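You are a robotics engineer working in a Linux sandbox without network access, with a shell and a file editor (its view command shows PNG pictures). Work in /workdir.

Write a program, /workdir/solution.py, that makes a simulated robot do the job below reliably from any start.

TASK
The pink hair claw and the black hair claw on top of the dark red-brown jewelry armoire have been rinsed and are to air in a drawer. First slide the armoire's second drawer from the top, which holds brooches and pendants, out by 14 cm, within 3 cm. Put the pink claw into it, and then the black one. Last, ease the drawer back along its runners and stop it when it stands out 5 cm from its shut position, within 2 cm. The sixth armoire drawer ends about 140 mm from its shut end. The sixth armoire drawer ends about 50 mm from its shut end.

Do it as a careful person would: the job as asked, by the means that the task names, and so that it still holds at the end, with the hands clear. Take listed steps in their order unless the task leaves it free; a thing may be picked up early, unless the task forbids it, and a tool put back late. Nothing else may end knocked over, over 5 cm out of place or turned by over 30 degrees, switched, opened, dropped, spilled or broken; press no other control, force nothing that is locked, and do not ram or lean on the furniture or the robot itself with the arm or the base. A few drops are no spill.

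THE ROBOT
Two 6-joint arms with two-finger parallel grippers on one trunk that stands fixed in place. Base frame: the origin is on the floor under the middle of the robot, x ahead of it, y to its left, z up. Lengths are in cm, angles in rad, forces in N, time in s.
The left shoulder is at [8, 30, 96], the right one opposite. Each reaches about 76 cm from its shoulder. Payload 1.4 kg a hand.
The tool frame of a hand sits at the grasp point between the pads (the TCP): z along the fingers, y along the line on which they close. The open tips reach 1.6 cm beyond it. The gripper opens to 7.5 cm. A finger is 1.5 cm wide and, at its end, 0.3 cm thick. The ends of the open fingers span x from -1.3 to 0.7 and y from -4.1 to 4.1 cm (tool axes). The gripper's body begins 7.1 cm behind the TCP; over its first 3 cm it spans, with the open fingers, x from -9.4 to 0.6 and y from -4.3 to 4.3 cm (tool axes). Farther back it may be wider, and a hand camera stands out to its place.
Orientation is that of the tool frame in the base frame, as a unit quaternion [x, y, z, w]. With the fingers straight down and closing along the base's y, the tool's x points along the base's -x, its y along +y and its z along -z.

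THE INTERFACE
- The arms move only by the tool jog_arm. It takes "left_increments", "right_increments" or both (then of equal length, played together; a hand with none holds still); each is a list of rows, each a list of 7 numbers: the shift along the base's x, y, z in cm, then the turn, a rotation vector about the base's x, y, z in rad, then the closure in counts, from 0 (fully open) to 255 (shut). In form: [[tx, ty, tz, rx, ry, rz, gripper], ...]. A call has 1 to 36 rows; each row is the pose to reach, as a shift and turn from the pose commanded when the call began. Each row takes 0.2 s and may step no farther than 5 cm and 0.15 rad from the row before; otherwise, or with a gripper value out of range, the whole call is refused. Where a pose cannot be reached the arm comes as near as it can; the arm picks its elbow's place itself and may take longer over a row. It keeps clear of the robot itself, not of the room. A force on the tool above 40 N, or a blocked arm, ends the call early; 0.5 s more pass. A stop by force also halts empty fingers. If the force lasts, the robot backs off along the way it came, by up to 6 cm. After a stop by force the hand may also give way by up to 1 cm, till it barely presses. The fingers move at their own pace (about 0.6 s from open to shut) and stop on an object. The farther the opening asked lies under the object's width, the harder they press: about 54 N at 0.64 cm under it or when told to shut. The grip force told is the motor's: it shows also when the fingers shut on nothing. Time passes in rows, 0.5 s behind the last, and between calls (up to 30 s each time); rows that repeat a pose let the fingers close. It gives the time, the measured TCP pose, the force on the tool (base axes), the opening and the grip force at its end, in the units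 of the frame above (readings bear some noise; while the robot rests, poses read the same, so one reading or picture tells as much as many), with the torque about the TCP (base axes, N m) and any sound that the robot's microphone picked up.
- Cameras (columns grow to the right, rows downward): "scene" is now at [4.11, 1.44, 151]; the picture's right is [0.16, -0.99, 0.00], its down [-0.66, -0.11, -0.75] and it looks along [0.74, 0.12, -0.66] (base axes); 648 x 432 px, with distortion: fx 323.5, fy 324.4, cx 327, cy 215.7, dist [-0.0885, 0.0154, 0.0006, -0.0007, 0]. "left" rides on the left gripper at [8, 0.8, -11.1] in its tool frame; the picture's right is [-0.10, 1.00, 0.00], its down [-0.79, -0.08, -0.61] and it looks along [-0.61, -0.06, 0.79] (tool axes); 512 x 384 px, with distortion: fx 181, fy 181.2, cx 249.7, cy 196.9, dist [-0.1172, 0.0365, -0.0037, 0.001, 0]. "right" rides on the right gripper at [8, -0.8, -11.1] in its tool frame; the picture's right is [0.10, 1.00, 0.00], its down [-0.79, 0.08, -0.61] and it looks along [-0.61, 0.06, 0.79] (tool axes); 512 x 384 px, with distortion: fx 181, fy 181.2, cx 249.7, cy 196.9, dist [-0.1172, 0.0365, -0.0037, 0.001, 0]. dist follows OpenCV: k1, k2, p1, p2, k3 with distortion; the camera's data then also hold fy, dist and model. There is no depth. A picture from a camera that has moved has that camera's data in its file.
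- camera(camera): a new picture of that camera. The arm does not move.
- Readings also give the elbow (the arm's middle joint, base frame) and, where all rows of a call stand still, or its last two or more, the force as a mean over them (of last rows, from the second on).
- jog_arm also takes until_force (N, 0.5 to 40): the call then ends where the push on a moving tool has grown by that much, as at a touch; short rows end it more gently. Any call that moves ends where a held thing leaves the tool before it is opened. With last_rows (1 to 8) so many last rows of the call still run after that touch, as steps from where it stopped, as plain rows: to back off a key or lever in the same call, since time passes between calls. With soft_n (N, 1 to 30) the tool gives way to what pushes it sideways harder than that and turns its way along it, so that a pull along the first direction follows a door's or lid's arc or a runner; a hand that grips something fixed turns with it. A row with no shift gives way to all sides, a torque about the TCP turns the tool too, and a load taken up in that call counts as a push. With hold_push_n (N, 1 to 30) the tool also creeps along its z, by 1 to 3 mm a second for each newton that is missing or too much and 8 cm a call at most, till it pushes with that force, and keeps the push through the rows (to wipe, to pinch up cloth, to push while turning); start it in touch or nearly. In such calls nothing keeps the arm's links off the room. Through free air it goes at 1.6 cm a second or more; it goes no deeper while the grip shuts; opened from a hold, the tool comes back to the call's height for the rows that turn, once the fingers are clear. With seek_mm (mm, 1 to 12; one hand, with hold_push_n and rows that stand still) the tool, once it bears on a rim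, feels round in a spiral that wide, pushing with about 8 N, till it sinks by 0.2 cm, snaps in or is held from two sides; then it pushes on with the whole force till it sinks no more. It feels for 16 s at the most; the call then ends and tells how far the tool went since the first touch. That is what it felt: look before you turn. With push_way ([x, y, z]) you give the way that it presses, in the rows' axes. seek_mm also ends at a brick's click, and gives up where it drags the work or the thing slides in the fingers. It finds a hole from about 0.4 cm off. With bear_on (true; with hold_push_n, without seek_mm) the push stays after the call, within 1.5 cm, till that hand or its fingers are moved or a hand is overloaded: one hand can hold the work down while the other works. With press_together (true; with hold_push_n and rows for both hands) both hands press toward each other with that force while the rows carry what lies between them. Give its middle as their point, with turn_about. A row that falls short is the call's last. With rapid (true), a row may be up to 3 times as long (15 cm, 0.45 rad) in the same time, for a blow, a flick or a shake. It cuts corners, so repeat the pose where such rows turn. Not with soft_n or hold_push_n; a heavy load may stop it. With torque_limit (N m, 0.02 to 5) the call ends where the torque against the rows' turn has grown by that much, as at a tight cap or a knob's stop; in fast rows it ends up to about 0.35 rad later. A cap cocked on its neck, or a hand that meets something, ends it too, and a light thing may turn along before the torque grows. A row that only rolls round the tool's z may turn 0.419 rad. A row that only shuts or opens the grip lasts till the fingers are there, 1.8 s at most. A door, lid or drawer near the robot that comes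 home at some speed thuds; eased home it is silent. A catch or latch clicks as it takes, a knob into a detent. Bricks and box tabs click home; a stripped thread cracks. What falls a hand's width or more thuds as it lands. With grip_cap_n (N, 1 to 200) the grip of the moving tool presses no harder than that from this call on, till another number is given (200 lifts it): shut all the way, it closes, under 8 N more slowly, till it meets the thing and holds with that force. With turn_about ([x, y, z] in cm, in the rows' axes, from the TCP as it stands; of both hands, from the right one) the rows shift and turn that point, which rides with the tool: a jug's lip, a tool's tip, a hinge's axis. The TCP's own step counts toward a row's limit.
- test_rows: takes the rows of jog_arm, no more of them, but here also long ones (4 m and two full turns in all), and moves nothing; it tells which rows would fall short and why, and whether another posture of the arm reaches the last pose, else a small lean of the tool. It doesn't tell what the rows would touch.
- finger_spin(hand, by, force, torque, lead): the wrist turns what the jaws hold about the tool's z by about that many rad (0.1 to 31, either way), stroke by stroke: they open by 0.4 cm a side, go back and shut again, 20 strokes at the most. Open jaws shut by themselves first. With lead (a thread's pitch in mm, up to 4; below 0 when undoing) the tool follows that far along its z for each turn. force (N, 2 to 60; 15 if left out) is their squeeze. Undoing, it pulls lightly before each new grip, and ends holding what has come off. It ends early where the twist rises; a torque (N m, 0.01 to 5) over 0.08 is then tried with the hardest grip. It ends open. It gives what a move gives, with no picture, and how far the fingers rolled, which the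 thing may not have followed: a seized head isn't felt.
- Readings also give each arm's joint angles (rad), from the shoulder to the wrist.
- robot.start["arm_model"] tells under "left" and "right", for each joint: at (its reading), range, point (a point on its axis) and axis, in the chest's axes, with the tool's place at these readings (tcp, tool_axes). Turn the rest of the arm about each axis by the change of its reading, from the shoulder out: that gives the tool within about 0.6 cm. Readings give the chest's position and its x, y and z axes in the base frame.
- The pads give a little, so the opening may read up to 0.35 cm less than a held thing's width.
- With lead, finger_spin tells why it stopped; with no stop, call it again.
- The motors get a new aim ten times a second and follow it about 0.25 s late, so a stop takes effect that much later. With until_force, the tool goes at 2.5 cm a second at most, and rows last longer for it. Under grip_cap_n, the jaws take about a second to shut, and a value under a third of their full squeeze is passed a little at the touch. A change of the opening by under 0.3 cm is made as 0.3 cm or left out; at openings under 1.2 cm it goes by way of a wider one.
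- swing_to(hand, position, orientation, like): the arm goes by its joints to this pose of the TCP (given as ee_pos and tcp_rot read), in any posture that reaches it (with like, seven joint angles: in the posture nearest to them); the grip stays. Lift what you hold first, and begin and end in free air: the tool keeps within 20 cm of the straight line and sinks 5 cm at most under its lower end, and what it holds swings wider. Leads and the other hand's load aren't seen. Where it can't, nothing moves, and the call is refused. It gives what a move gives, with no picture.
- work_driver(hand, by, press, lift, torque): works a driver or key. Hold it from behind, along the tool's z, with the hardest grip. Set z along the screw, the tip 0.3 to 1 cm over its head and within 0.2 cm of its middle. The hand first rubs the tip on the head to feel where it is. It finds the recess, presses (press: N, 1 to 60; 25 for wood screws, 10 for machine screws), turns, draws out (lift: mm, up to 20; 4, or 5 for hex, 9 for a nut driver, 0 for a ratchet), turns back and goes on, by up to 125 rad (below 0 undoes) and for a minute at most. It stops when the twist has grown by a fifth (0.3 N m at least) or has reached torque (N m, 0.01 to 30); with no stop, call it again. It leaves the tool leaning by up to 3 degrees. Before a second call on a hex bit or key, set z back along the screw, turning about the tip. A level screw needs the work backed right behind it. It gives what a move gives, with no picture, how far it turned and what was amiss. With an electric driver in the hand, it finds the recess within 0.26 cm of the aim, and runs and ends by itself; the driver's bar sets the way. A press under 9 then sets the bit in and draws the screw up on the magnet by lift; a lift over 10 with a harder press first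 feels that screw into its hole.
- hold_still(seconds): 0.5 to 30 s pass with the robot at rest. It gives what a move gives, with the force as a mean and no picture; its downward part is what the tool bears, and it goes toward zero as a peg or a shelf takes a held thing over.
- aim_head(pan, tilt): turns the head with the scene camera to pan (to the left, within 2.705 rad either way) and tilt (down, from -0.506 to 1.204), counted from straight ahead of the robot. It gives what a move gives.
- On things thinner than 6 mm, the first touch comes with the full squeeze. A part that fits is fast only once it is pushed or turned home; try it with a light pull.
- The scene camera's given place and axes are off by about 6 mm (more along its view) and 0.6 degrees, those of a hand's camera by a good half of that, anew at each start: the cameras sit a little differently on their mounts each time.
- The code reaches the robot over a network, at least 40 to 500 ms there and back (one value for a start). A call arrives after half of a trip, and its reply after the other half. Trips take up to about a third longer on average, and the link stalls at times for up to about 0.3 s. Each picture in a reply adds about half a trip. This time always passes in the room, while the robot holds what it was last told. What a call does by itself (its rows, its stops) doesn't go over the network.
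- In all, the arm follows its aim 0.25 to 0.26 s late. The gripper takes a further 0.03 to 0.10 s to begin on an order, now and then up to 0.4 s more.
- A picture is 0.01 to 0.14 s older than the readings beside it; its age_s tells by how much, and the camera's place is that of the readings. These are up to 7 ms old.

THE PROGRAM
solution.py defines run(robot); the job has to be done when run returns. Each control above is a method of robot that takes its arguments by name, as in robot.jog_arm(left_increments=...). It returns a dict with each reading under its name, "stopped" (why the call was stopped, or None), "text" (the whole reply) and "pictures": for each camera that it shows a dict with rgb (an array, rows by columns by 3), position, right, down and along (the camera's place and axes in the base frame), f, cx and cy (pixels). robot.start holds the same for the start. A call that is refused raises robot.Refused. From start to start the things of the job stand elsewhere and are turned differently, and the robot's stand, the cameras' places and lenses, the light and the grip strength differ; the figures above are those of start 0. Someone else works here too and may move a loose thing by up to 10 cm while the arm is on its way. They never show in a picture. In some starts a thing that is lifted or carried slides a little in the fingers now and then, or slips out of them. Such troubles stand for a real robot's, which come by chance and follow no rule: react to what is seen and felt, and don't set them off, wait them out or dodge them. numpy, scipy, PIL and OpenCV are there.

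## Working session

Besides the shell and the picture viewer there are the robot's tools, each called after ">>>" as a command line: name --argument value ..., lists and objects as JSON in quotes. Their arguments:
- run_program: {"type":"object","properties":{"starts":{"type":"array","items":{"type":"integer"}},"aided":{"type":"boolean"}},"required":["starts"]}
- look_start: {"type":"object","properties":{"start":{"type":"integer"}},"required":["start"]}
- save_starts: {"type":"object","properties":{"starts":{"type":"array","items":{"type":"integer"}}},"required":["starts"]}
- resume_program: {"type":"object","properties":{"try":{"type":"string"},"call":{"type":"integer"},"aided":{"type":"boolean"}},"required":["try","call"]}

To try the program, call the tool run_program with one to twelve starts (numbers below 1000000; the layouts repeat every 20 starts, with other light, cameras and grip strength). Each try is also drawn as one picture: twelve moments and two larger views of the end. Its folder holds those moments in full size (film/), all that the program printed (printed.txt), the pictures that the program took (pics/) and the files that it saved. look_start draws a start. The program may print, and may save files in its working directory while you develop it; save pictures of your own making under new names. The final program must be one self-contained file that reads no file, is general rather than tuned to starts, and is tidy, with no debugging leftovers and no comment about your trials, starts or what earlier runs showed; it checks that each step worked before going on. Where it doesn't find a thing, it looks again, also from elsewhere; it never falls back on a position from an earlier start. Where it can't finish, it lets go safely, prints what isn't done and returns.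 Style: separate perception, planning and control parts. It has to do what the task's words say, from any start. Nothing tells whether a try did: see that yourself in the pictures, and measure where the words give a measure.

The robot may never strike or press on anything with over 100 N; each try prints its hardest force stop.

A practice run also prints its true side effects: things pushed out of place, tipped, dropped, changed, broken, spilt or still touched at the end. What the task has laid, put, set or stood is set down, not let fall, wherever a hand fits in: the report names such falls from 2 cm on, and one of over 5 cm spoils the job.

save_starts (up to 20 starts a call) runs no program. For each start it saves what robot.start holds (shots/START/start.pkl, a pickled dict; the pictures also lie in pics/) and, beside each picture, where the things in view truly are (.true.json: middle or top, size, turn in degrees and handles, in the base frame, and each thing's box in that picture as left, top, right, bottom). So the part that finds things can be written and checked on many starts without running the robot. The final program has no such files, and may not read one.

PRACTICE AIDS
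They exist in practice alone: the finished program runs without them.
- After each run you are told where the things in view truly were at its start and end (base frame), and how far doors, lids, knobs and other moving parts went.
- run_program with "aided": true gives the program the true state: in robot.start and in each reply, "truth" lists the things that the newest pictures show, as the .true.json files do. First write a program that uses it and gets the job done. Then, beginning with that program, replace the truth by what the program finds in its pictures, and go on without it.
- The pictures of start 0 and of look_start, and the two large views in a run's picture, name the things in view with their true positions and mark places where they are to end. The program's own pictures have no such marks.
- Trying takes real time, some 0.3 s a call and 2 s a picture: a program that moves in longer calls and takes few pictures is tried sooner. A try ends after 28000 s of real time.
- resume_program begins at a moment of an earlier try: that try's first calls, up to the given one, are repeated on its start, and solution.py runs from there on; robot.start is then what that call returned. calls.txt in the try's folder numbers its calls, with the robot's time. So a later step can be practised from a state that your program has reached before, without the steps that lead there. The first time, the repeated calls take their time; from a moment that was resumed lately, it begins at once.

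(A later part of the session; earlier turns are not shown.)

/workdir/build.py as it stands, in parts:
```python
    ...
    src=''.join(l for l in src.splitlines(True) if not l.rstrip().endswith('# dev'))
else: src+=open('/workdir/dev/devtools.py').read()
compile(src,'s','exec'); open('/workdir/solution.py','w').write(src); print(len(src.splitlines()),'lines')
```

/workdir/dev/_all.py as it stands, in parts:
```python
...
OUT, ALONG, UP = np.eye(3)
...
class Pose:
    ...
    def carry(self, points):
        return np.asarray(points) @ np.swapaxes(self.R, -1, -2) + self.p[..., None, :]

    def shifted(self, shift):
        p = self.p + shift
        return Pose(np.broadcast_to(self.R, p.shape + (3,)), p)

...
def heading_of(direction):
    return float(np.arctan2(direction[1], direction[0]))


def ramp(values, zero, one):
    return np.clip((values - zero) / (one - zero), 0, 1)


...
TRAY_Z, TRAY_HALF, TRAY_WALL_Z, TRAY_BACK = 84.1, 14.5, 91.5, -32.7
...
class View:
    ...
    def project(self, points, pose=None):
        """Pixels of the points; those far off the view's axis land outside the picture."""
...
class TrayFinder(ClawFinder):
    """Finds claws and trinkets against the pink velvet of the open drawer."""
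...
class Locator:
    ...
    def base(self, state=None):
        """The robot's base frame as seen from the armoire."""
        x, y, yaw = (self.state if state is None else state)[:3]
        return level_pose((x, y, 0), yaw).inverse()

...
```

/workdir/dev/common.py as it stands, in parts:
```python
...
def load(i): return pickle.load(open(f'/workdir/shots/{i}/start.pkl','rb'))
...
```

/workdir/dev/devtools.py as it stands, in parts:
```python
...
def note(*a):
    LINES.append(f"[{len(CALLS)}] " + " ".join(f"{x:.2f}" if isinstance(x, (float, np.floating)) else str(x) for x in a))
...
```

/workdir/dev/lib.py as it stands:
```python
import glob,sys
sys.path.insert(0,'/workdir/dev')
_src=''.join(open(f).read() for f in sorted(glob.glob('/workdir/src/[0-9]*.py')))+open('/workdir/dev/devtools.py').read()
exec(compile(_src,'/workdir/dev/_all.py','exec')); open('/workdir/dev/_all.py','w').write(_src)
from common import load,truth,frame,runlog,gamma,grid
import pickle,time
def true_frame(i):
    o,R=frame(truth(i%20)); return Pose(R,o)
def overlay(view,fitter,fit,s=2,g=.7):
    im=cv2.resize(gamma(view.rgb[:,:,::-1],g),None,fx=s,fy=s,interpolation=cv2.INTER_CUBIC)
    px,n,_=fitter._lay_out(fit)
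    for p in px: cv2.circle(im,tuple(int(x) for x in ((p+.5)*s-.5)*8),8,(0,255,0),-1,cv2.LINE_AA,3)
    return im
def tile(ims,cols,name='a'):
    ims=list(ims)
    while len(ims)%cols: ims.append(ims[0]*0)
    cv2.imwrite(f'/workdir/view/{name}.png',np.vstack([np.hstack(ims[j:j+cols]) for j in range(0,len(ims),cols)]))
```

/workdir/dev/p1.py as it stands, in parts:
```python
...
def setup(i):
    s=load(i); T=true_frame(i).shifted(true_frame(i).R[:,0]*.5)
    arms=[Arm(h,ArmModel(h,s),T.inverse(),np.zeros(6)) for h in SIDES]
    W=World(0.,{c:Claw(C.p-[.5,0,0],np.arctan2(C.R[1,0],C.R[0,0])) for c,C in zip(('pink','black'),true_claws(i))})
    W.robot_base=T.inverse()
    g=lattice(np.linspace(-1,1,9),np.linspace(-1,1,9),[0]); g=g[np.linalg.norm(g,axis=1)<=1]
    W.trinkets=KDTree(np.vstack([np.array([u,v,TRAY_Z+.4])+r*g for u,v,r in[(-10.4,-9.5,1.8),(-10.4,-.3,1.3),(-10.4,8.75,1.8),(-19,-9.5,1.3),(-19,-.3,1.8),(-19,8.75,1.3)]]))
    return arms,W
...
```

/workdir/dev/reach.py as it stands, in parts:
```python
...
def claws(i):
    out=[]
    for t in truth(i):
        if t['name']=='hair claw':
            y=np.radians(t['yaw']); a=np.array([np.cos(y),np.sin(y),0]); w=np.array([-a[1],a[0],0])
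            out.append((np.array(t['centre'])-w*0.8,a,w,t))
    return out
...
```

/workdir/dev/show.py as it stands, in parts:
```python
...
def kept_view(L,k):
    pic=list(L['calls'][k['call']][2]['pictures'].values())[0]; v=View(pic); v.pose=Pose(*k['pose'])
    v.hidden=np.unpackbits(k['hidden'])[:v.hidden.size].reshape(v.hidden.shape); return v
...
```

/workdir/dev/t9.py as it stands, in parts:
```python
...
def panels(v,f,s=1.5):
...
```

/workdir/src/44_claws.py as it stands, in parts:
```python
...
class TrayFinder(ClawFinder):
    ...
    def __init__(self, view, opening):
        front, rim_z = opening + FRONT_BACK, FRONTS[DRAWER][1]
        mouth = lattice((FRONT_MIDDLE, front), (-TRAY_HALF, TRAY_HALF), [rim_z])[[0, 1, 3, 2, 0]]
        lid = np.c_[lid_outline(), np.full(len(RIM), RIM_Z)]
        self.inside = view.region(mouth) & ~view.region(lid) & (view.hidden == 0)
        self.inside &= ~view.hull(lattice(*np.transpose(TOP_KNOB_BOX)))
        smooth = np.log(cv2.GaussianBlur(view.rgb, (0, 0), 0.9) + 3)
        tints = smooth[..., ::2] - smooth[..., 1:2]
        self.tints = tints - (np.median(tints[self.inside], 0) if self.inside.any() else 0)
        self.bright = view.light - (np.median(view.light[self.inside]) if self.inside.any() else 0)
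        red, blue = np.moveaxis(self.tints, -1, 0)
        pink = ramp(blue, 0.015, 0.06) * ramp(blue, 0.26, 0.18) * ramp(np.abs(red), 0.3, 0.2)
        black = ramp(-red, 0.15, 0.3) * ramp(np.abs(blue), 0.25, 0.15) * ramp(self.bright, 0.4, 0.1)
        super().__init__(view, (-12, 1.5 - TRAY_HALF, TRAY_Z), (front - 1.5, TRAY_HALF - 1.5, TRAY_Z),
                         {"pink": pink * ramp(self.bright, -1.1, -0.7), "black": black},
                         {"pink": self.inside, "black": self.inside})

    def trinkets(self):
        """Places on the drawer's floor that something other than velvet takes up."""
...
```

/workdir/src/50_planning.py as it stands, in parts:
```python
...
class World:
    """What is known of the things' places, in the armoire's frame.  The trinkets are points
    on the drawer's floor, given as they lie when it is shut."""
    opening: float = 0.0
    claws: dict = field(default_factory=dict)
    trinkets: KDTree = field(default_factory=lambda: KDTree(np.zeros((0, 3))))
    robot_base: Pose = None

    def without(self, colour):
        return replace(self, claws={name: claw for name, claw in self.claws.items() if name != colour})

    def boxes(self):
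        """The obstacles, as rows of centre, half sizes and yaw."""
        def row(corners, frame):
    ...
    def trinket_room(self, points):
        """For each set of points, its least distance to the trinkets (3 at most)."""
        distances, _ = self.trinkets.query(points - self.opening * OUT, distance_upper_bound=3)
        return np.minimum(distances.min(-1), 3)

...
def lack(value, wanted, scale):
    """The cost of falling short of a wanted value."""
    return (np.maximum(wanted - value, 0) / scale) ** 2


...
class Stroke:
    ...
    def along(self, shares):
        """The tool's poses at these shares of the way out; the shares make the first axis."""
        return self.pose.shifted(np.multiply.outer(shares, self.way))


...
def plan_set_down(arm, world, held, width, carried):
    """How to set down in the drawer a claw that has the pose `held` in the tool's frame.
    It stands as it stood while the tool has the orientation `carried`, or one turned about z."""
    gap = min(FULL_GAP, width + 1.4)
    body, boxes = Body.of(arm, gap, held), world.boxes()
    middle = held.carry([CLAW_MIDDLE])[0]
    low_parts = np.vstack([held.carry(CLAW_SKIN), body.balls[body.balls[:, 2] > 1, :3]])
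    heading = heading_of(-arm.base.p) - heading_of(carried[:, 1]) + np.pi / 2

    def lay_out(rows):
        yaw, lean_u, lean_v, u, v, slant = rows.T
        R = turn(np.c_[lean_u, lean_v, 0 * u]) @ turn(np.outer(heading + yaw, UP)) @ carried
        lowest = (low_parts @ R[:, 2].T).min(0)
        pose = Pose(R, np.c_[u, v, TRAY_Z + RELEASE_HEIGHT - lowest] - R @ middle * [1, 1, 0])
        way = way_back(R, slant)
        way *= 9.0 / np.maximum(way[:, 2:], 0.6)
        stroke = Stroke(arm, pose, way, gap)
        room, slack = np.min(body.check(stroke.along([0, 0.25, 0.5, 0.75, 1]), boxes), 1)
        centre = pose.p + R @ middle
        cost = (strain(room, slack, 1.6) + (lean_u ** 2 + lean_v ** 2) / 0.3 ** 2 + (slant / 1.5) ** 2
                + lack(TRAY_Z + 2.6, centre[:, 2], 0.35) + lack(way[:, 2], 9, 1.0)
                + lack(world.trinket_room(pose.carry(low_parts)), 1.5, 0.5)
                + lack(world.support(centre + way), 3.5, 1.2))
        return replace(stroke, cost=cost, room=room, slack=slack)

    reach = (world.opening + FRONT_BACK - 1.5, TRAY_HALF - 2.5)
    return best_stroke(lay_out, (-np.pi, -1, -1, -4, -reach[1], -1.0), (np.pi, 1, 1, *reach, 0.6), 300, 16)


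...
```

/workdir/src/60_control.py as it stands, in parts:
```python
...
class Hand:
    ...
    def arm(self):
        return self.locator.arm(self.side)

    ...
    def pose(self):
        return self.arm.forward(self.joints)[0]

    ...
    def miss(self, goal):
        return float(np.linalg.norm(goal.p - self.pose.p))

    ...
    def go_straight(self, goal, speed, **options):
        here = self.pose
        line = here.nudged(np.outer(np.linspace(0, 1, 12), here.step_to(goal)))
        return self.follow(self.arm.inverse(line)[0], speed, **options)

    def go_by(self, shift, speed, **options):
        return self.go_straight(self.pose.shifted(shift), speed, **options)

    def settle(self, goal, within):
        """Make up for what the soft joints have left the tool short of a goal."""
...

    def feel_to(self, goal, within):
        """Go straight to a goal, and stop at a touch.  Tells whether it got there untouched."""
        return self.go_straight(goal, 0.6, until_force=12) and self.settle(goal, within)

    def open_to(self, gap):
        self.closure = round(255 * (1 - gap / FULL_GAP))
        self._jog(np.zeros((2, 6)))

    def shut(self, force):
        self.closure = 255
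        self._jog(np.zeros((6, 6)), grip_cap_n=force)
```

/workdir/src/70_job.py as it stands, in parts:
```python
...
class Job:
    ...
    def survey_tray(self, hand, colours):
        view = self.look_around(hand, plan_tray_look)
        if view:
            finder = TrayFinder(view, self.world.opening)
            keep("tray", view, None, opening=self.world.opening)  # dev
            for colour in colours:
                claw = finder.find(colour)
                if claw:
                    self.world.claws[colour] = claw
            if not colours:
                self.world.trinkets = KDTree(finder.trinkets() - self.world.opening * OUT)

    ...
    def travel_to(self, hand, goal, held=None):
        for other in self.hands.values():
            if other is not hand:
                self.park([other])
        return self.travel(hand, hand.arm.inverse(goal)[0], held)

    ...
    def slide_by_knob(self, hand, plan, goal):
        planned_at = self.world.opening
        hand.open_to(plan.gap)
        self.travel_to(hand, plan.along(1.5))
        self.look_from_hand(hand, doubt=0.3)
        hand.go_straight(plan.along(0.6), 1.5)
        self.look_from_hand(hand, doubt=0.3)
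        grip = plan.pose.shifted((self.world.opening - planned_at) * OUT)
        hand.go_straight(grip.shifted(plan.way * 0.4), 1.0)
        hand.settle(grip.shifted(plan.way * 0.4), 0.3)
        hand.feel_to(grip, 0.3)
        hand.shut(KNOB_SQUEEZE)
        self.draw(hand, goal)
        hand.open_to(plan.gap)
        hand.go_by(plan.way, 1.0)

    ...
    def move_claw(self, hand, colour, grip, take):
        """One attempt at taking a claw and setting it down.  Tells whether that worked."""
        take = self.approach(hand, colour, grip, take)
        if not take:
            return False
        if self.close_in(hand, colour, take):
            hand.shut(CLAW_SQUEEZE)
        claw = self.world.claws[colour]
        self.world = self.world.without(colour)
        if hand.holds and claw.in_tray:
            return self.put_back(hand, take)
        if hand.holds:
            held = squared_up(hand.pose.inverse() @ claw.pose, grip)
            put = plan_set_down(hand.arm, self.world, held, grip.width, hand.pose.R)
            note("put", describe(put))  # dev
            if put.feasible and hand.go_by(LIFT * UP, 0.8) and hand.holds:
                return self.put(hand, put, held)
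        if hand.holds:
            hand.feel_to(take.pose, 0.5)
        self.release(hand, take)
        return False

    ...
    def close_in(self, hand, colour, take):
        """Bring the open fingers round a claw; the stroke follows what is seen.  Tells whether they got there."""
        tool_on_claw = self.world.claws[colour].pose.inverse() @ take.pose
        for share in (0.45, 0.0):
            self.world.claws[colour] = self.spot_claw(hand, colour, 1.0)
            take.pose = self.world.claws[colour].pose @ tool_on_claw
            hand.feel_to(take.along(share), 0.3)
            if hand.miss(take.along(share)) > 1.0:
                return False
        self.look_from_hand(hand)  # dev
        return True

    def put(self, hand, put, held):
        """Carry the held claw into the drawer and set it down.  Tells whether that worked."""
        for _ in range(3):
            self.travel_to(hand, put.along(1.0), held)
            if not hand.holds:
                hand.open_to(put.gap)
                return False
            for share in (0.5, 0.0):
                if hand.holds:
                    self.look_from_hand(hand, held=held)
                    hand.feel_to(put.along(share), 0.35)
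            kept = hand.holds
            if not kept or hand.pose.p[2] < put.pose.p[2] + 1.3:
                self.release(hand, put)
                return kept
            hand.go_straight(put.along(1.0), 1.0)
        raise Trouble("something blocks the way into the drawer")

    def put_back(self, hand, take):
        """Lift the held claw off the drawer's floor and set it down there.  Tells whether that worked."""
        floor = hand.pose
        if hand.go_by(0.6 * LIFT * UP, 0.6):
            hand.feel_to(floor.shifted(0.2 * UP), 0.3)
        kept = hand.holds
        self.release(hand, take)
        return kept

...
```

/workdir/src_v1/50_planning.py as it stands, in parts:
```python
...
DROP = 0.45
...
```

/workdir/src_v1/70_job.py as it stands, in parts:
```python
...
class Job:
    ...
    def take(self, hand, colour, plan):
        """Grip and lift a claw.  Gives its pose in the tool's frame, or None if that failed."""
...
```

```bash
cd /workdir && cat > dev/n.sh <<'E'
#!/bin/bash
# compact notes: n.sh RUNDIR [from-call] [to-call] [j]
awk -v a=${2:-0} -v b=${3:-9999} -v j=${4:-0} '{n=substr($1,2)+0; if(n>=a&&n<=b&&(j||$2!="jog"||/stopped|heard|reach/)&&!($2=="route"&&$5>1.5)) print}' /workdir/runs/$1/notes.txt | sed -e 's/ dq .*//' -e 's/array(//g' -e 's/  */ /g' -e 's/tcp moved/d/' | cut -c1-200
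E
chmod +x dev/n.sh; dev/n.sh 010_start13 20; echo; dev/n.sh 010_start4 20 60
```

```text
[21] look l c9.2 r5.0 s0.11 p28 az156 y-24 at[ 8.2 -0.7 102.2]
[23] hand left 0.87 417 d [ 0.74 0.73 1.01 -0.44 -0.48 1.22] opening 15.36
[25] scene 0.89 371 opening 15.26 0.14
[26] scene 0.86 374 opening 15.25 0.13
[26] found pink [([ -6.8, 9.7, 103.1]), 2.25, 'upright', 0.92, 1.0), ([-24.9, -12.7, 103.1]), 3.46, 'upright', 0.33, 1.0)]
[26] found black [([-12.6, -4.6, 103.1]), 1.25, 'upright', 0.7, 1.0), ([-33.4, -16.1, 103.1]), 6.22, 'on its side', 0.33, 0.62)]
[26] option 1.57 6.00 r c1.6 r0.7 s0.12 p27 az-141 y0 at[ -6.2 10.2 105.5] r c1.9 r1.2 s0.71 p43 az-171 y6 at[ 3.1 0.3 87.1]
[29] hand right 0.90 338 d [ 0.97 1.81 0.5 0.54 1.45 -0.58] opening 15.24
[29] refined [0.13 0.16 0.09] -2.20 0.93 1.00
[29] take r c1.6 r0.7 s0.12 p28 az-143 y0 at[ -6.4 10. 105.5]
[31] hand right 0.93 349 d [ 0.02 0.08 -0.09 -0.01 0.11 0. ] opening 15.21
[31] refined [-0.1 -0.01 0.06] -0.39 0.97 1.00
[33] hand right 0.91 354 d [ 0.03 -0.08 -0.09 0.18 0.01 -0.03] opening 15.14
[33] refined [ 0.03 -0.01 0.04] -1.12 0.97 1.00
[35] hand right 0.86 349 d [ 0.06 -0.13 -0.06 -0.23 -0. 0.29] opening 15.05
[36] put r c2.6 r1.2 s0.72 p43 az-171 y8 at[ 3.1 -0.1 87. ]
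[39] hand right 0.90 388 d [-0. -0.12 0.07 0.21 0.13 -0.36] opening 15.10
[41] hand right 0.79 319 d [ 0.24 -0.08 -0.1 -0.02 -0.2 0.61] opening 15.13
[47] look r c3.1 r3.4 s0.17 p21 az-108 y21 at[ 3. -1.7 106.2]
[49] hand right 0.78 502 d [-0.13 0.42 -0.08 -0.01 0.17 -0.08] opening 15.36
[49] found pink [([ 1.7, 0.5, 84.1]), 1.47, 'upright', 0.94, 1.0)]
[51] scene 0.88 373 opening 15.26 0.13
[51] found black [([-12.5, -4.6, 103.1]), 1.21, 'upright', 0.7, 1.0), ([-32.6, -15.9, 103.1]), 0.63, 'upright', 0.29, 0.7)]
[51] option 3.14 3.10 r c2.3 r0.6 s0.12 p49 az-112 y-0 at[-12.2 -3.7 105.1] r c2.6 r1.3 s0.53 p41 az176 y-4 at[ 3.2 8.1 86.9]
[54] hand right 0.93 169 d [-0.17 0.2 -0.11 -0.21 -0.99 -0.7 ] opening 15.32
[54] refined [-0.1 0.09 -0.14] 2.73 0.71 1.00
[54] take r c2.3 r0.6 s0.11 p49 az-111 y0 at[-12.3 -3.6 105.1]
[56] hand right 0.92 159 d [-0.14 -0.08 -0.1 0.05 -0.13 -0.07] opening 15.25
[56] refined [-0.09 0.04 -0.13] -0.35 0.77 0.89
[59] hand right 0.82 131 d [ 0.14 -0.27 -0.05 0.07 0.28 0.13] opening 15.66
[59] refined [ 0.16 -0.09 -0.03] 0.87 0.77 0.82
[61] hand right 0.95 98 d [-0.03 0.01 -0.04 0.03 -0.11 -0.16] opening 15.26
[62] put r c3.3 r1.2 s0.49 p41 az173 y-6 at[ 3.1 8.4 86.8]
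[65] hand right 0.80 450 d [-0.01 -0.35 0.44 0.2 0.09 0.56] opening 14.97
[68] hand right 0.76 354 d [ 0.06 -0.08 -0.04 -0.15 0.08 0.59] opening 14.90
[74] look r c3.3 r3.4 s0.30 p25 az-107 y25 at[ 2.9 -0.1 106.2]
[76] hand right 0.78 494 d [ 0.12 0.46 -0.11 0.21 -0.4 -0.28] opening 15.29
[76] found pink [([ 1.6, 0.5, 84.1]), 1.49, 'upright', 0.97, 1.0)]
[76] found black [([ 0.8, 9.3, 84.1]), 3.42, 'upright', 0.21, 1.0)]
[78] scene 0.89 372 opening 15.25 0.13
[78] found black [([-32.9, -15.7, 103.1]), 6.44, 'on its side', 0.32, 0.7)]
[78] look r c3.1 r3.4 s0.17 p22 az-106 y22 at[ 2.9 -0.9 106.3]
[80] hand right 0.74 512 d [-0.14 0.13 -0.05 0.03 -0.04 -0.23] opening 15.31
[80] found pink [([ 1.6, 0.4, 84.1]), 1.51, 'upright', 0.97, 1.0)]
[80] found black [([ 1. , 9.3, 84.1]), 3.53, 'upright', 0.27, 1.0)]
[80] look r c2.6 r6.0 s0.11 p40 az-150 y25 at[ -1.7 4.4 117.1]
[82] hand right 0.87 360 d [ 0.15 -0.32 0.03 -0.48 -0.08 -0.16] opening 15.25
[82] found black []
[82] look l c11.0 r3.9 s0.10 p40 az141 y-29 at[ 7.2 -5.3 103.1]
[85] hand left 0.83 428 d [ 0.11 -0.33 0.21 -0.35 0.29 0.25] opening 15.33
[85] found pink [([ 1.7, 0.5, 84.1]), 1.54, 'upright', 0.95, 1.0)]
[85] found black [([ 1.1, 9.5, 84.1]), 0.52, 'upright', 0.11, 1.0)]
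[85] look l c403.8 r6.0 s-0.02 p65 az146 y29 at[ 9.4 -0.1 121.1]

[20] hand left 0.83 422 d [ 0.43 0.61 0.11 -0.31 0.04 0.7 ] opening 15.68
[22] scene 0.90 419 opening 15.54 0.14
[23] scene 0.88 418 opening 15.58 0.13
[23] found pink [([-17.6, 0.3, 103.1]), 1.23, 'upright', 0.94, 1.0), ([-25.7, -12.8, 103.1]), 0.4, 'upright', 0.38, 1.0)]
[23] found black [([ -9. , 4.4, 103.1]), 1.86, 'upright', 0.64, 1.0), ([-34.2, -15.9, 103.1]), 6.08, 'on its side', 0.13, 0.47)]
[23] option 3.14 2.70 r c18.3 r0.5 s0.07 p61 az-130 y-10 at[-16.6 1.6 107.5] r c0.3 r1.5 s0.64 p54 az172 y-6 at[ 2.7 4.9 89.3]
[26] hand right 0.71 145 d [ 0.44 1.25 0.72 -1.41 0.09 0.38] opening 15.58
[26] refined [ 0.25 0.02 -0.02] -1.34 0.91 1.00
[26] take r c19.4 r0.4 s0.06 p62 az-131 y-12 at[-16.3 1.6 107.5]
[26] route right room 1.35
[28] hand right 0.77 132 d [ 0.13 0.25 -0.13 -0.34 -0.01 -0.49] opening 15.58
[28] refined [-0.11 0.16 -0.21] -2.17 0.86 1.00
[29] jog r 8 [ 2.99 0.5 -1.82] -> [-12.83 5.83 110.43] F [ 2. -0. 2.] gap 7.50 0.10 stopped in row 3 (right hand): the force on the tool changed by as much as was asked; the commanded pose now lies on
[31] route right room 0.79
[33] scene 0.89 419 opening 15.59 0.12
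[33] found pink [([-17.7, 0.2, 103.1]), 1.23, 'upright', 0.93, 1.0), ([-26. , -13. , 103.1]), 3.49, 'upright', 0.4, 1.0)]
[33] found black [([ -9. , 4.3, 103.1]), 1.78, 'upright', 0.63, 1.0), ([-34.5, -16.1, 103.1]), 6.07, 'on its side', 0.13, 0.43)]
[33] option 3.14 2.70 r c21.5 r0.4 s0.05 p62 az-131 y-13 at[-16.6 1.6 107.5] r c0.1 r1.6 s0.81 p59 az-106 y-14 at[ 2.7 5.6 89.1]
[36] hand right 0.75 138 d [-0.01 0.15 -0.01 -0.12 0.13 0.11] opening 15.59
[36] refined [ 0.19 0.42 -0.2 ] -3.50 0.94 1.00
[36] take r c19.9 r0.4 s0.06 p62 az-133 y-12 at[-16.4 1.9 107.5]
[36] route right room 1.29
[38] hand right 0.64 131 d [ 0.06 -0.01 -0.27 -0.23 0.05 -0.21] opening 15.59
[38] refined [ 0.13 -0. -0.24] -0.48 0.84 1.00
[39] jog r 7 [ 2.68 0.41 -0.83] -> [-12.8 5.68 109.73] F [ 2. -1. 1.] gap 7.50 0.00 stopped in row 3 (right hand): the force on the tool changed by as much as was asked; the commanded pose now lies on
[41] route right room 0.00
[43] scene 0.89 420 opening 15.58 0.13
[43] found pink [([-17.7, 0.2, 103.1]), 1.22, 'upright', 0.94, 1.0), ([-25.7, -12.9, 103.1]), 3.49, 'upright', 0.41, 1.0)]
[43] found black [([ -9. , 4.4, 103.1]), 1.86, 'upright', 0.63, 1.0), ([-34.7, -16.1, 103.1]), 6.11, 'on its side', 0.13, 0.43)]
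[43] option 3.14 2.70 r c22.2 r0.4 s0.04 p62 az-131 y-13 at[-16.6 1.6 107.5] r c0.1 r1.5 s0.80 p58 az-112 y-14 at[ 2.2 5.7 89.2]
[46] hand right 0.79 142 d [ 0.1 -0.05 0.14 0.03 0.13 0.18] opening 15.58
[46] refined [ 0.27 0.3 -0.19] -2.42 0.95 1.00
[46] take r c20.5 r0.4 s0.04 p62 az-132 y-11 at[-16.3 1.8 107.5]
[48] hand right 0.79 134 d [-0.03 0.12 0.04 0.13 0.04 -0.21] opening 15.58
[48] refined [ 0. 0.14 -0.14] 2.84 0.87 1.00
[49] jog r 9 [ 2.8 0.29 -2.96] -> [-13.08 5.68 110.25] F [ 2. 0. -0.] gap 7.50 0.00 stopped in row 4 (right hand): the force on the tool changed by as much as was asked; the commanded pose now lies on
[51] route right room 1.50
[53] scene 0.90 419 opening 15.59 0.12
[53] found pink [([-17.6, 0.2, 103.1]), 1.26, 'upright', 0.94, 1.0), ([-25.5, -12.8, 103.1]), 3.45, 'upright', 0.38, 1.0)]
[53] found black [([ -9. , 4.4, 103.1]), 1.86, 'upright', 0.62, 1.0), ([-34.5, -16. , 103.1]), 6.08, 'on its side', 0.13, 0.43)]
[53] option 3.14 2.70 r c22.7 r0.4 s0.04 p62 az-131 y-14 at[-16.6 1.6 107.5] r c0.1 r1.6 s0.78 p60 az-109 y-15 at[ 2.4 5.8 89.1]
[56] hand right 0.77 137 d [ 0.01 0.01 -0.02 -0.03 -0.09 0.08] opening 15.59
[56] refined [ 0.21 0.42 -0.19] -1.93 0.88 1.00
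[56] take r c21.0 r0.4 s0.04 p62 az-131 y-11 at[-16.4 2. 107.5]
[56] route right room 1.27
[58] hand right 0.65 133 d [ 0.07 -0.32 -0.12 -0.15 0.05 0.22] opening 15.59
[58] refined [ 0.12 -0.05 -0.28] -2.02 0.84 1.00
[59] jog r 7 [ 2.53 0.26 -0.77] -> [-12.8 5.48 109.51] F [ 8. -1. 4.] gap 7.50 0.10 stopped in row 4 (right hand): the force on the tool changed by as much as was asked; the commanded pose now lies on
```

```bash
cd /workdir && dev/n.sh 010_start4 27 31 1; dev/n.sh 010_start13 62 74 1; export OMP_NUM_THREADS=1 OPENBLAS_NUM_THREADS=1; cat > dev/t10.py <<'E'
from t9 import *
ims=[]
for run,calls in eval(sys.argv[1]):
    L=pickle.load(open(f'/workdir/runs/{run}/log.pkl','rb'))
    for c in calls:
        ks=[k for k in L['kept'] if k['call']==c-1]; k=ks[-1]; v=kept_view(L,k)
        o=k['opening'] if 'opening' in k else ks[0]['fit']['opening']
        f=TrayFinder(v,o); p=panels(v,f,2.2)
        m=v.project(np.array([[3.,0,TRAY_Z+2]]))[0]*2.2
        ims+=[cv2.getRectSubPix(x,(700,400),tuple(map(float,m))) for x in p]
tile(ims,2); print('\n'.join(LINES))
E
python3 dev/t10.py "[('010_start13',(23,76,85))]"; python3 - <<'E'
import pickle
L=pickle.load(open('/workdir/runs/010_start4/log.pkl','rb'))
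print(L['calls'][28][2]['stopped'])
E
```

```text
[27] jog r 3 [ 1.3 0.96 -2.97] -> [-12.79 5.74 110.61] F [-5. 0. -2.] gap 7.50 0.20 
[28] hand right 0.77 132 d [ 0.13 0.25 -0.13 -0.34 -0.01 -0.49] opening 15.58
[28] refined [-0.11 0.16 -0.21] -2.17 0.86 1.00
[29] jog r 8 [ 2.99 0.5 -1.82] -> [-12.83 5.83 110.43] F [ 2. -0. 2.] gap 7.50 0.10 stopped in row 3 (right hand): the force on the tool changed by as much as was asked; the commanded pose now lies on
[30] jog r 2 [0. 0. 0.] -> [-12.83 5.82 110.42] F [ 4. -1. 2.] gap 7.50 0.10 
[31] jog r 3 [-0.22 -0.04 0.13] -> [-12.75 5.91 109.99] F [ 6. -1. 3.] gap 7.50 0.00 
[31] route right room 0.79
[62] jog r 6 [0. 0. 0.] -> [-12.45 -3.74 104.74] F [-2. -0. 1.] gap 3.14 18.70 
[62] put r c3.3 r1.2 s0.49 p41 az173 y-6 at[ 3.1 8.4 86.8]
[63] jog r 6 [-0.07 -0. 2.95] -> [-12.46 -3.66 107.73] F [-7. -0. -4.] gap 3.14 18.60 
[64] jog r 27 [-22.37 4.9 -11.82] -> [ 7.89 7.27 95.25] F [4. 2. 0.] gap 3.14 18.90 
[65] hand right 0.80 450 d [-0.01 -0.35 0.44 0.2 0.09 0.56] opening 14.97
[66] jog r 11 [ 1.25 -2.35 -4.41] -> [ 5.55 7.66 91.96] F [-0. 2. 1.] gap 3.14 18.80 
[67] jog r 3 [-0.03 -0.22 -0.53] -> [ 5.19 7.92 91.4 ] F [-2. -2. 0.] gap 3.14 18.30 
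[68] hand right 0.76 354 d [ 0.06 -0.08 -0.04 -0.15 0.08 0.59] opening 14.90
[69] jog r 11 [ 1.28 -1.82 -4.59] -> [ 2.95 8.05 87.47] F [-1. 0. 3.] gap 3.14 18.70 
[70] jog r 3 [-0.25 -0.12 -0.54] -> [ 2.75 7.99 87.41] F [-1. 1. 6.] gap 3.14 19.20 
[71] jog r 3 [-0.41 -0.06 -0.49] -> [ 2.71 7.98 87.39] F [-1. 1. 6.] gap 3.14 18.70 
[72] jog r 3 [-0.44 -0.04 -0.47] -> [ 2.65 7.97 87.34] F [-2. -0. 8.] gap 3.14 18.30 
[73] jog r 2 [0. 0. 0.] -> [ 3.04 8.39 86.11] F [0. 1. 4.] gap 4.46 0.00 
[74] jog r 13 [-3.05 3.98 9.61] -> [ 8.57 8.54 93.96] F [ 0. -1. -2.] gap 4.46 0.00 
[74] look r c3.3 r3.4 s0.30 p25 az-107 y25 at[ 2.9 -0.1 106.2]
[0]   found pink []
[0]   found black []
[0]   found pink [(array([ 1.6,  0.5, 84.1]), 1.49, 'upright', 0.97, 1.0)]
[0]   found black [(array([ 0.8,  9.3, 84.1]), 3.42, 'upright', 0.21, 1.0)]
[0]   found pink [(array([ 1.7,  0.5, 84.1]), 1.54, 'upright', 0.95, 1.0)]
[0]   found black [(array([ 1.1,  9.5, 84.1]), 0.52, 'upright', 0.11, 1.0)]
stopped in row 3 (right hand): the force on the tool changed by as much as was asked; the commanded pose now lies on the row's line, as far along as the tool got
```

View /workdir/view/a.png

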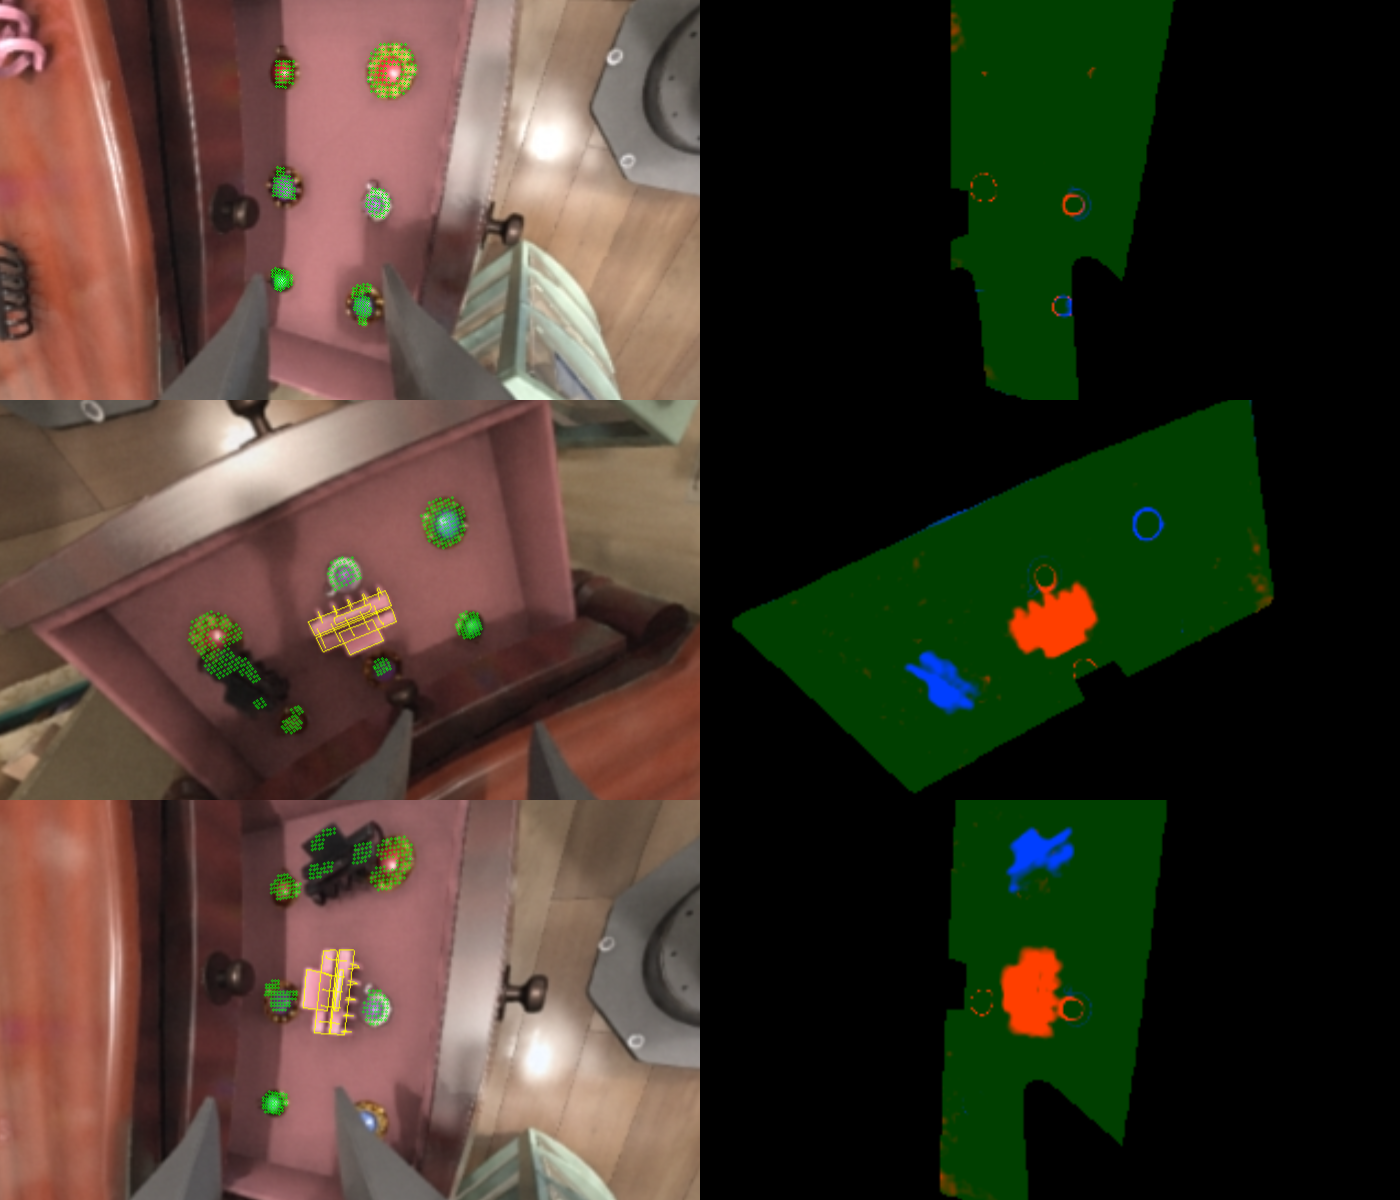

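```bash
cd /workdir && python3 - <<'E'
def sub(f,a,b,n=1):
    s=open(f).read(); assert a in s,(f,a); open(f,'w').write(s.replace(a,b) if n==0 else s.replace(a,b,n))
sub('src/44_claws.py','''        black = ramp(-red, 0.15, 0.3) * ramp(np.abs(blue), 0.25, 0.15) * ramp(self.bright, 0.4, 0.1)
''','''        width = 2 * int(4 * view.focal[0] / max(10.0, view.pose.p[2] - TRAY_Z)) + 1
        grey = np.where(self.inside, view.light, np.median(view.light[self.inside]) if self.inside.any() else 0)
        shade = cv2.medianBlur((40 * grey).astype(np.uint8), width) / 40 - view.light
        black = ramp(0.2 * np.minimum(shade, 0.9) - red, 0.13, 0.3) * ramp(np.abs(blue), 0.25, 0.15) * ramp(shade, -0.4, 0)
''')
sub('src/50_planning.py','''        """For each set of points, its least distance to the trinkets (3 at most)."""
        distances, _ = self.trinkets.query(points - self.opening * OUT, distance_upper_bound=3)
        return np.minimum(distances.min(-1), 3)''','''        """For each set of points, the least level distance of its low ones to the trinkets (3 at most)."""
        distances, _ = self.trinkets.query(points[..., :2] - (self.opening, 0), distance_upper_bound=3)
        return np.minimum(distances + np.maximum(points[..., 2] - TRAY_Z - 2.2, 0), 3).min(-1)''')
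sub('src/50_planning.py','KDTree(np.zeros((0, 3)))','KDTree(np.zeros((0, 2)))')
sub('src/70_job.py','KDTree(finder.trinkets() - self.world.opening * OUT)','KDTree(finder.trinkets()[:, :2] - (self.world.opening, 0))')
sub('dev/p1.py','KDTree(np.vstack([np.array([u,v,TRAY_Z+.4])+r*g','KDTree(np.vstack([np.array([u,v])+r*g[:,:2]')
sub('src/50_planning.py','''                + lack(world.trinket_room(pose.carry(low_parts)), 1.5, 0.5)
''','''                + lack(world.trinket_room(pose.carry(low_parts)), 1.2, 0.45) + first * lack(np.abs(v), 4.5, 2.5)
''')
sub('src/50_planning.py','''    heading = heading_of(-arm.base.p) - heading_of(carried[:, 1]) + np.pi / 2
''','''    heading = heading_of(-arm.base.p) - heading_of(carried[:, 1]) + np.pi / 2
    first = not any(claw.in_tray for claw in world.claws.values())
''')
sub('src/50_planning.py','''    It stands as it stood while the tool has the orientation `carried`, or one turned about z."""''','''    It stands as it stood while the tool has the orientation `carried`, or one turned about z.
    The first claw keeps to one side, to leave room for the second."""''')
sub('src/60_control.py','''    def feel_to(self, goal, within):
        """Go straight to a goal, and stop at a touch.  Tells whether it got there untouched."""
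        return self.go_straight(goal, 0.6, until_force=12) and self.settle(goal, within)
''','''    def feel_to(self, goal):
        """Go straight to a goal, and stop at a touch.  Tells whether it got there untouched.
        The joints' friction can read like a touch, so a stop far from the goal is tried more firmly."""
        for force in (14, 28):
            if self.go_straight(goal, 0.6, until_force=force):
                return True
            if self.miss(goal) < 1.0 or (self.closure == 255 and not self.holds):
                break
        return False
''')
sub('src/70_job.py','''        hand.feel_to(grip, 0.3)
''','''        if hand.feel_to(grip):
            hand.settle(grip, 0.3)
''')
sub('src/70_job.py','hand.feel_to(take.pose, 0.5)','hand.feel_to(take.pose)')
sub('src/70_job.py','''            hand.feel_to(take.along(share), 0.3)
''','''            if hand.feel_to(take.along(share)):
                hand.settle(take.along(share), 0.3)
''')
sub('src/70_job.py','''                    hand.feel_to(put.along(share), 0.35)
''','''                    if hand.feel_to(put.along(share)) and share:
                        hand.settle(put.along(share), 0.35)
''')
sub('src/70_job.py','hand.feel_to(floor.shifted(0.2 * UP), 0.3)','hand.feel_to(floor)')
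sub('src/70_job.py','''            self.travel_to(hand, put.along(1.0), held)
''','''            self.travel_to(hand, put.along(1.0), held)
            inject(hand)  # dev
''')
open('dev/devtools.py','a').write('''
DROPS = []
def inject(hand):
    if DROPS and DROPS.pop(0):
        hand.go_by(np.array([-1.5, 0, 4.0]), 1.5); hand.open_to(7.5); hand.shut(20); note("INJECTED DROP")
''')
sub('build.py',"else: src+=open('/workdir/dev/devtools.py').read()","else: src+=open('/workdir/dev/devtools.py').read()+''.join(a+'\\n' for a in sys.argv[1:] if '=' in a)")
E
export OMP_NUM_THREADS=1 OPENBLAS_NUM_THREADS=1; python3 dev/t10.py "[('010_start13',(76,85)),('010_start4',(20,))]"; sed -i "s/    print(i,'looks'.*//" dev/p1.py;  python3 dev/p1.py "range(0,10)" > /tmp/a.txt 2>&1 & python3 dev/p1.py "range(10,20)" > /tmp/b.txt 2>&1; wait; cat /tmp/a.txt /tmp/b.txt | sed 's/.*->//' | paste - -
```

```text
[0]   found pink [(array([ 1.6,  0.5, 84.1]), 1.49, 'upright', 0.97, 1.0)]
[0]   found black [(array([ 1.1,  9.2, 84.1]), 3.44, 'upright', 0.55, 1.0)]
[0]   found pink [(array([ 1.7,  0.5, 84.1]), 1.54, 'upright', 0.95, 1.0)]
[0]   found black [(array([ 1.3,  9.4, 84.1]), 3.54, 'upright', 0.56, 1.0)]
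[0]   found pink []
[0]   found black [(array([-13.2, -12.2,  84.1]), 2.78, 'upright', 0.39, 0.34), (array([-14. ,  -3.3,  84.1]), 0.99, 'upright', 0.37, 0.34)]
 c2.5 r1.2 s1.00 p46 az-162 y16 [2. 4.] out 5.0 tilt 19 trk 1.1 route 2.2 sup 4.3 9	 c0.6 r1.4 s0.12 p53 az-173 y6 [ 2. -2.] out 6.0 tilt 6 trk 1.1 route 2.1 sup 3.8 9
 c1.4 r1.3 s0.85 p55 az-172 y6 [2. 4.] out 7.0 tilt 16 trk 1.1 route 2.3 sup 3.1 6	 c2.5 r1.2 s1.17 p55 az-175 y5 [ 2. -5.] out 7.0 tilt 21 trk 1.0 route 2.1 sup 2.5 9
 c8.8 r1.2 s1.17 p47 az-179 y1 [2. 7.] out 7.0 tilt 30 trk 1.2 route 1.6 sup 2.4 8	 c4.9 r0.9 s1.00 p48 az-173 y15 [ 2. -4.] out 5.0 tilt 17 trk 1.0 route 2.6 sup 4.5 12
 c2.9 r1.3 s0.53 p60 az-100 y-7 [3. 5.] out 5.0 tilt 23 trk 1.0 route 2.0 sup 2.5 10	 c4.2 r0.9 s0.58 p46 az-175 y14 [ 2. -4.] out 7.0 tilt 15 trk 1.0 route 2.2 sup 3.4 7
 c0.4 r1.5 s0.72 p52 az178 y-7 [1. 4.] out 7.0 tilt 9 trk 1.2 route 1.5 sup 2.2 6	 c3.9 r0.9 s0.81 p46 az-174 y14 [ 2. -4.] out 6.0 tilt 15 trk 1.0 route 2.3 sup 3.4 5
 c1.3 r1.2 s0.14 p47 az165 y-15 [1. 4.] out 5.0 tilt 11 trk 1.1 route 2.3 sup 3.7 8	 c1.4 r1.5 s0.25 p41 az180 y-3 [ 5. -5.] out 7.0 tilt 9 trk 0.7 route 1.6 sup 3.7 7
 c2.1 r1.2 s0.62 p45 az-172 y7 [ 2. -2.] out 7.0 tilt 12 trk 1.1 route 1.6 sup 2.0 7	 c1.7 r1.2 s0.93 p40 az-160 y16 [3. 5.] out 7.0 tilt 16 trk 1.1 route 1.8 sup 2.5 6
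 c1.3 r1.3 s0.96 p41 az165 y-13 [ 3. -5.] out 7.0 tilt 15 trk 1.1 route 2.1 sup 2.2 6	 c3.8 r1.2 s0.12 p44 az-159 y15 [2. 5.] out 7.0 tilt 22 trk 1.1 route 2.2 sup 1.1 10
 c0.3 r1.5 s0.66 p56 az-94 y-6 [4. 4.] out 5.0 tilt 7 trk 1.2 route 1.7 sup 2.5 9	 c2.8 r1.3 s0.45 p31 az-142 y-24 [ 1. -7.] out 6.0 tilt 25 trk 1.0 route 2.1 sup 2.3 6
 c4.0 r1.3 s0.63 p58 az-171 y7 [ 2. -6.] out 7.0 tilt 21 trk 1.7 route 0.2 sup 2.5 6	 c3.8 r0.9 s0.46 p47 az175 y-12 [2. 4.] out 5.0 tilt 13 trk 1.0 route 2.2 sup 5.1 5
 c1.2 r1.3 s1.00 p40 az164 y-13 [ 3. -5.] out 7.0 tilt 13 trk 1.1 route 2.1 sup 1.7 5	 c2.3 r1.2 s0.99 p45 az-162 y16 [2. 4.] out 5.0 tilt 19 trk 1.1 route 2.8 sup 2.8 7
 c3.6 r1.1 s1.09 p46 az-127 y-20 [  1. -10.] out 5.0 tilt 21 trk 0.9 route 2.4 sup 2.7 6	 c1.7 r1.2 s0.87 p40 az-160 y16 [3. 5.] out 7.0 tilt 17 trk 1.1 route 2.0 sup 3.0 8
 c0.1 r1.5 s0.93 p41 az-94 y-3 [4. 4.] out 5.0 tilt 4 trk 1.2 route 1.9 sup 2.6 7	 c0.2 r1.5 s0.12 p51 az179 y-1 [ 2. -4.] out 7.0 tilt 4 trk 1.2 route 2.0 sup 2.7 10
 c3.6 r1.1 s0.34 p44 az172 y-12 [2. 3.] out 7.0 tilt 19 trk 0.9 route 2.2 sup 3.0 9	 c3.5 r1.1 s0.95 p46 az-128 y-21 [  1. -10.] out 4.0 tilt 21 trk 1.0 route 2.1 sup 2.8 7
 c6.4 r0.9 s0.58 p54 az-110 y-15 [2. 5.] out 5.0 tilt 23 trk 0.8 route 2.1 sup 2.4 8	 c2.3 r1.1 s0.51 p46 az-169 y15 [ 1. -4.] out 6.0 tilt 13 trk 1.0 route 2.1 sup 2.9 6
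 c4.8 r1.0 s0.85 p51 az-126 y-22 [1. 6.] out 4.0 tilt 24 trk 0.9 route 2.0 sup 5.6 5	 c5.0 r1.3 s0.21 p41 az-177 y2 [ 2. -8.] out 6.0 tilt 8 trk 0.3 route 2.0 sup 3.1 5
 c1.9 r1.2 s0.94 p43 az165 y-13 [ 2. -5.] out 7.0 tilt 16 trk 1.1 route 2.3 sup 2.0 6	 c4.2 r0.9 s0.72 p48 az-156 y14 [2. 4.] out 7.0 tilt 14 trk 1.0 route 2.1 sup 2.9 7
 c4.6 r1.1 s0.27 p44 az-171 y6 [ 2. -2.] out 7.0 tilt 25 trk 0.9 route 1.3 sup 2.2 5	 c0.1 r1.5 s1.06 p47 az-95 y-5 [4. 4.] out 5.0 tilt 5 trk 1.4 route 1.8 sup 2.6 7
 c3.3 r1.0 s0.94 p45 az173 y-14 [2. 4.] out 7.0 tilt 14 trk 1.0 route 2.2 sup 3.1 6	 c0.4 r1.5 s0.80 p53 az-179 y0 [ 2. -5.] out 7.0 tilt 9 trk 1.4 route 2.1 sup 2.8 7
 c3.7 r1.0 s1.00 p45 az174 y-13 [2. 4.] out 7.0 tilt 16 trk 1.0 route 2.6 sup 2.7 8	 c3.0 r0.9 s0.12 p41 az-101 y-4 [ 5. -4.] out 6.0 tilt 9 trk 1.2 route 2.1 sup 0.5 12
```

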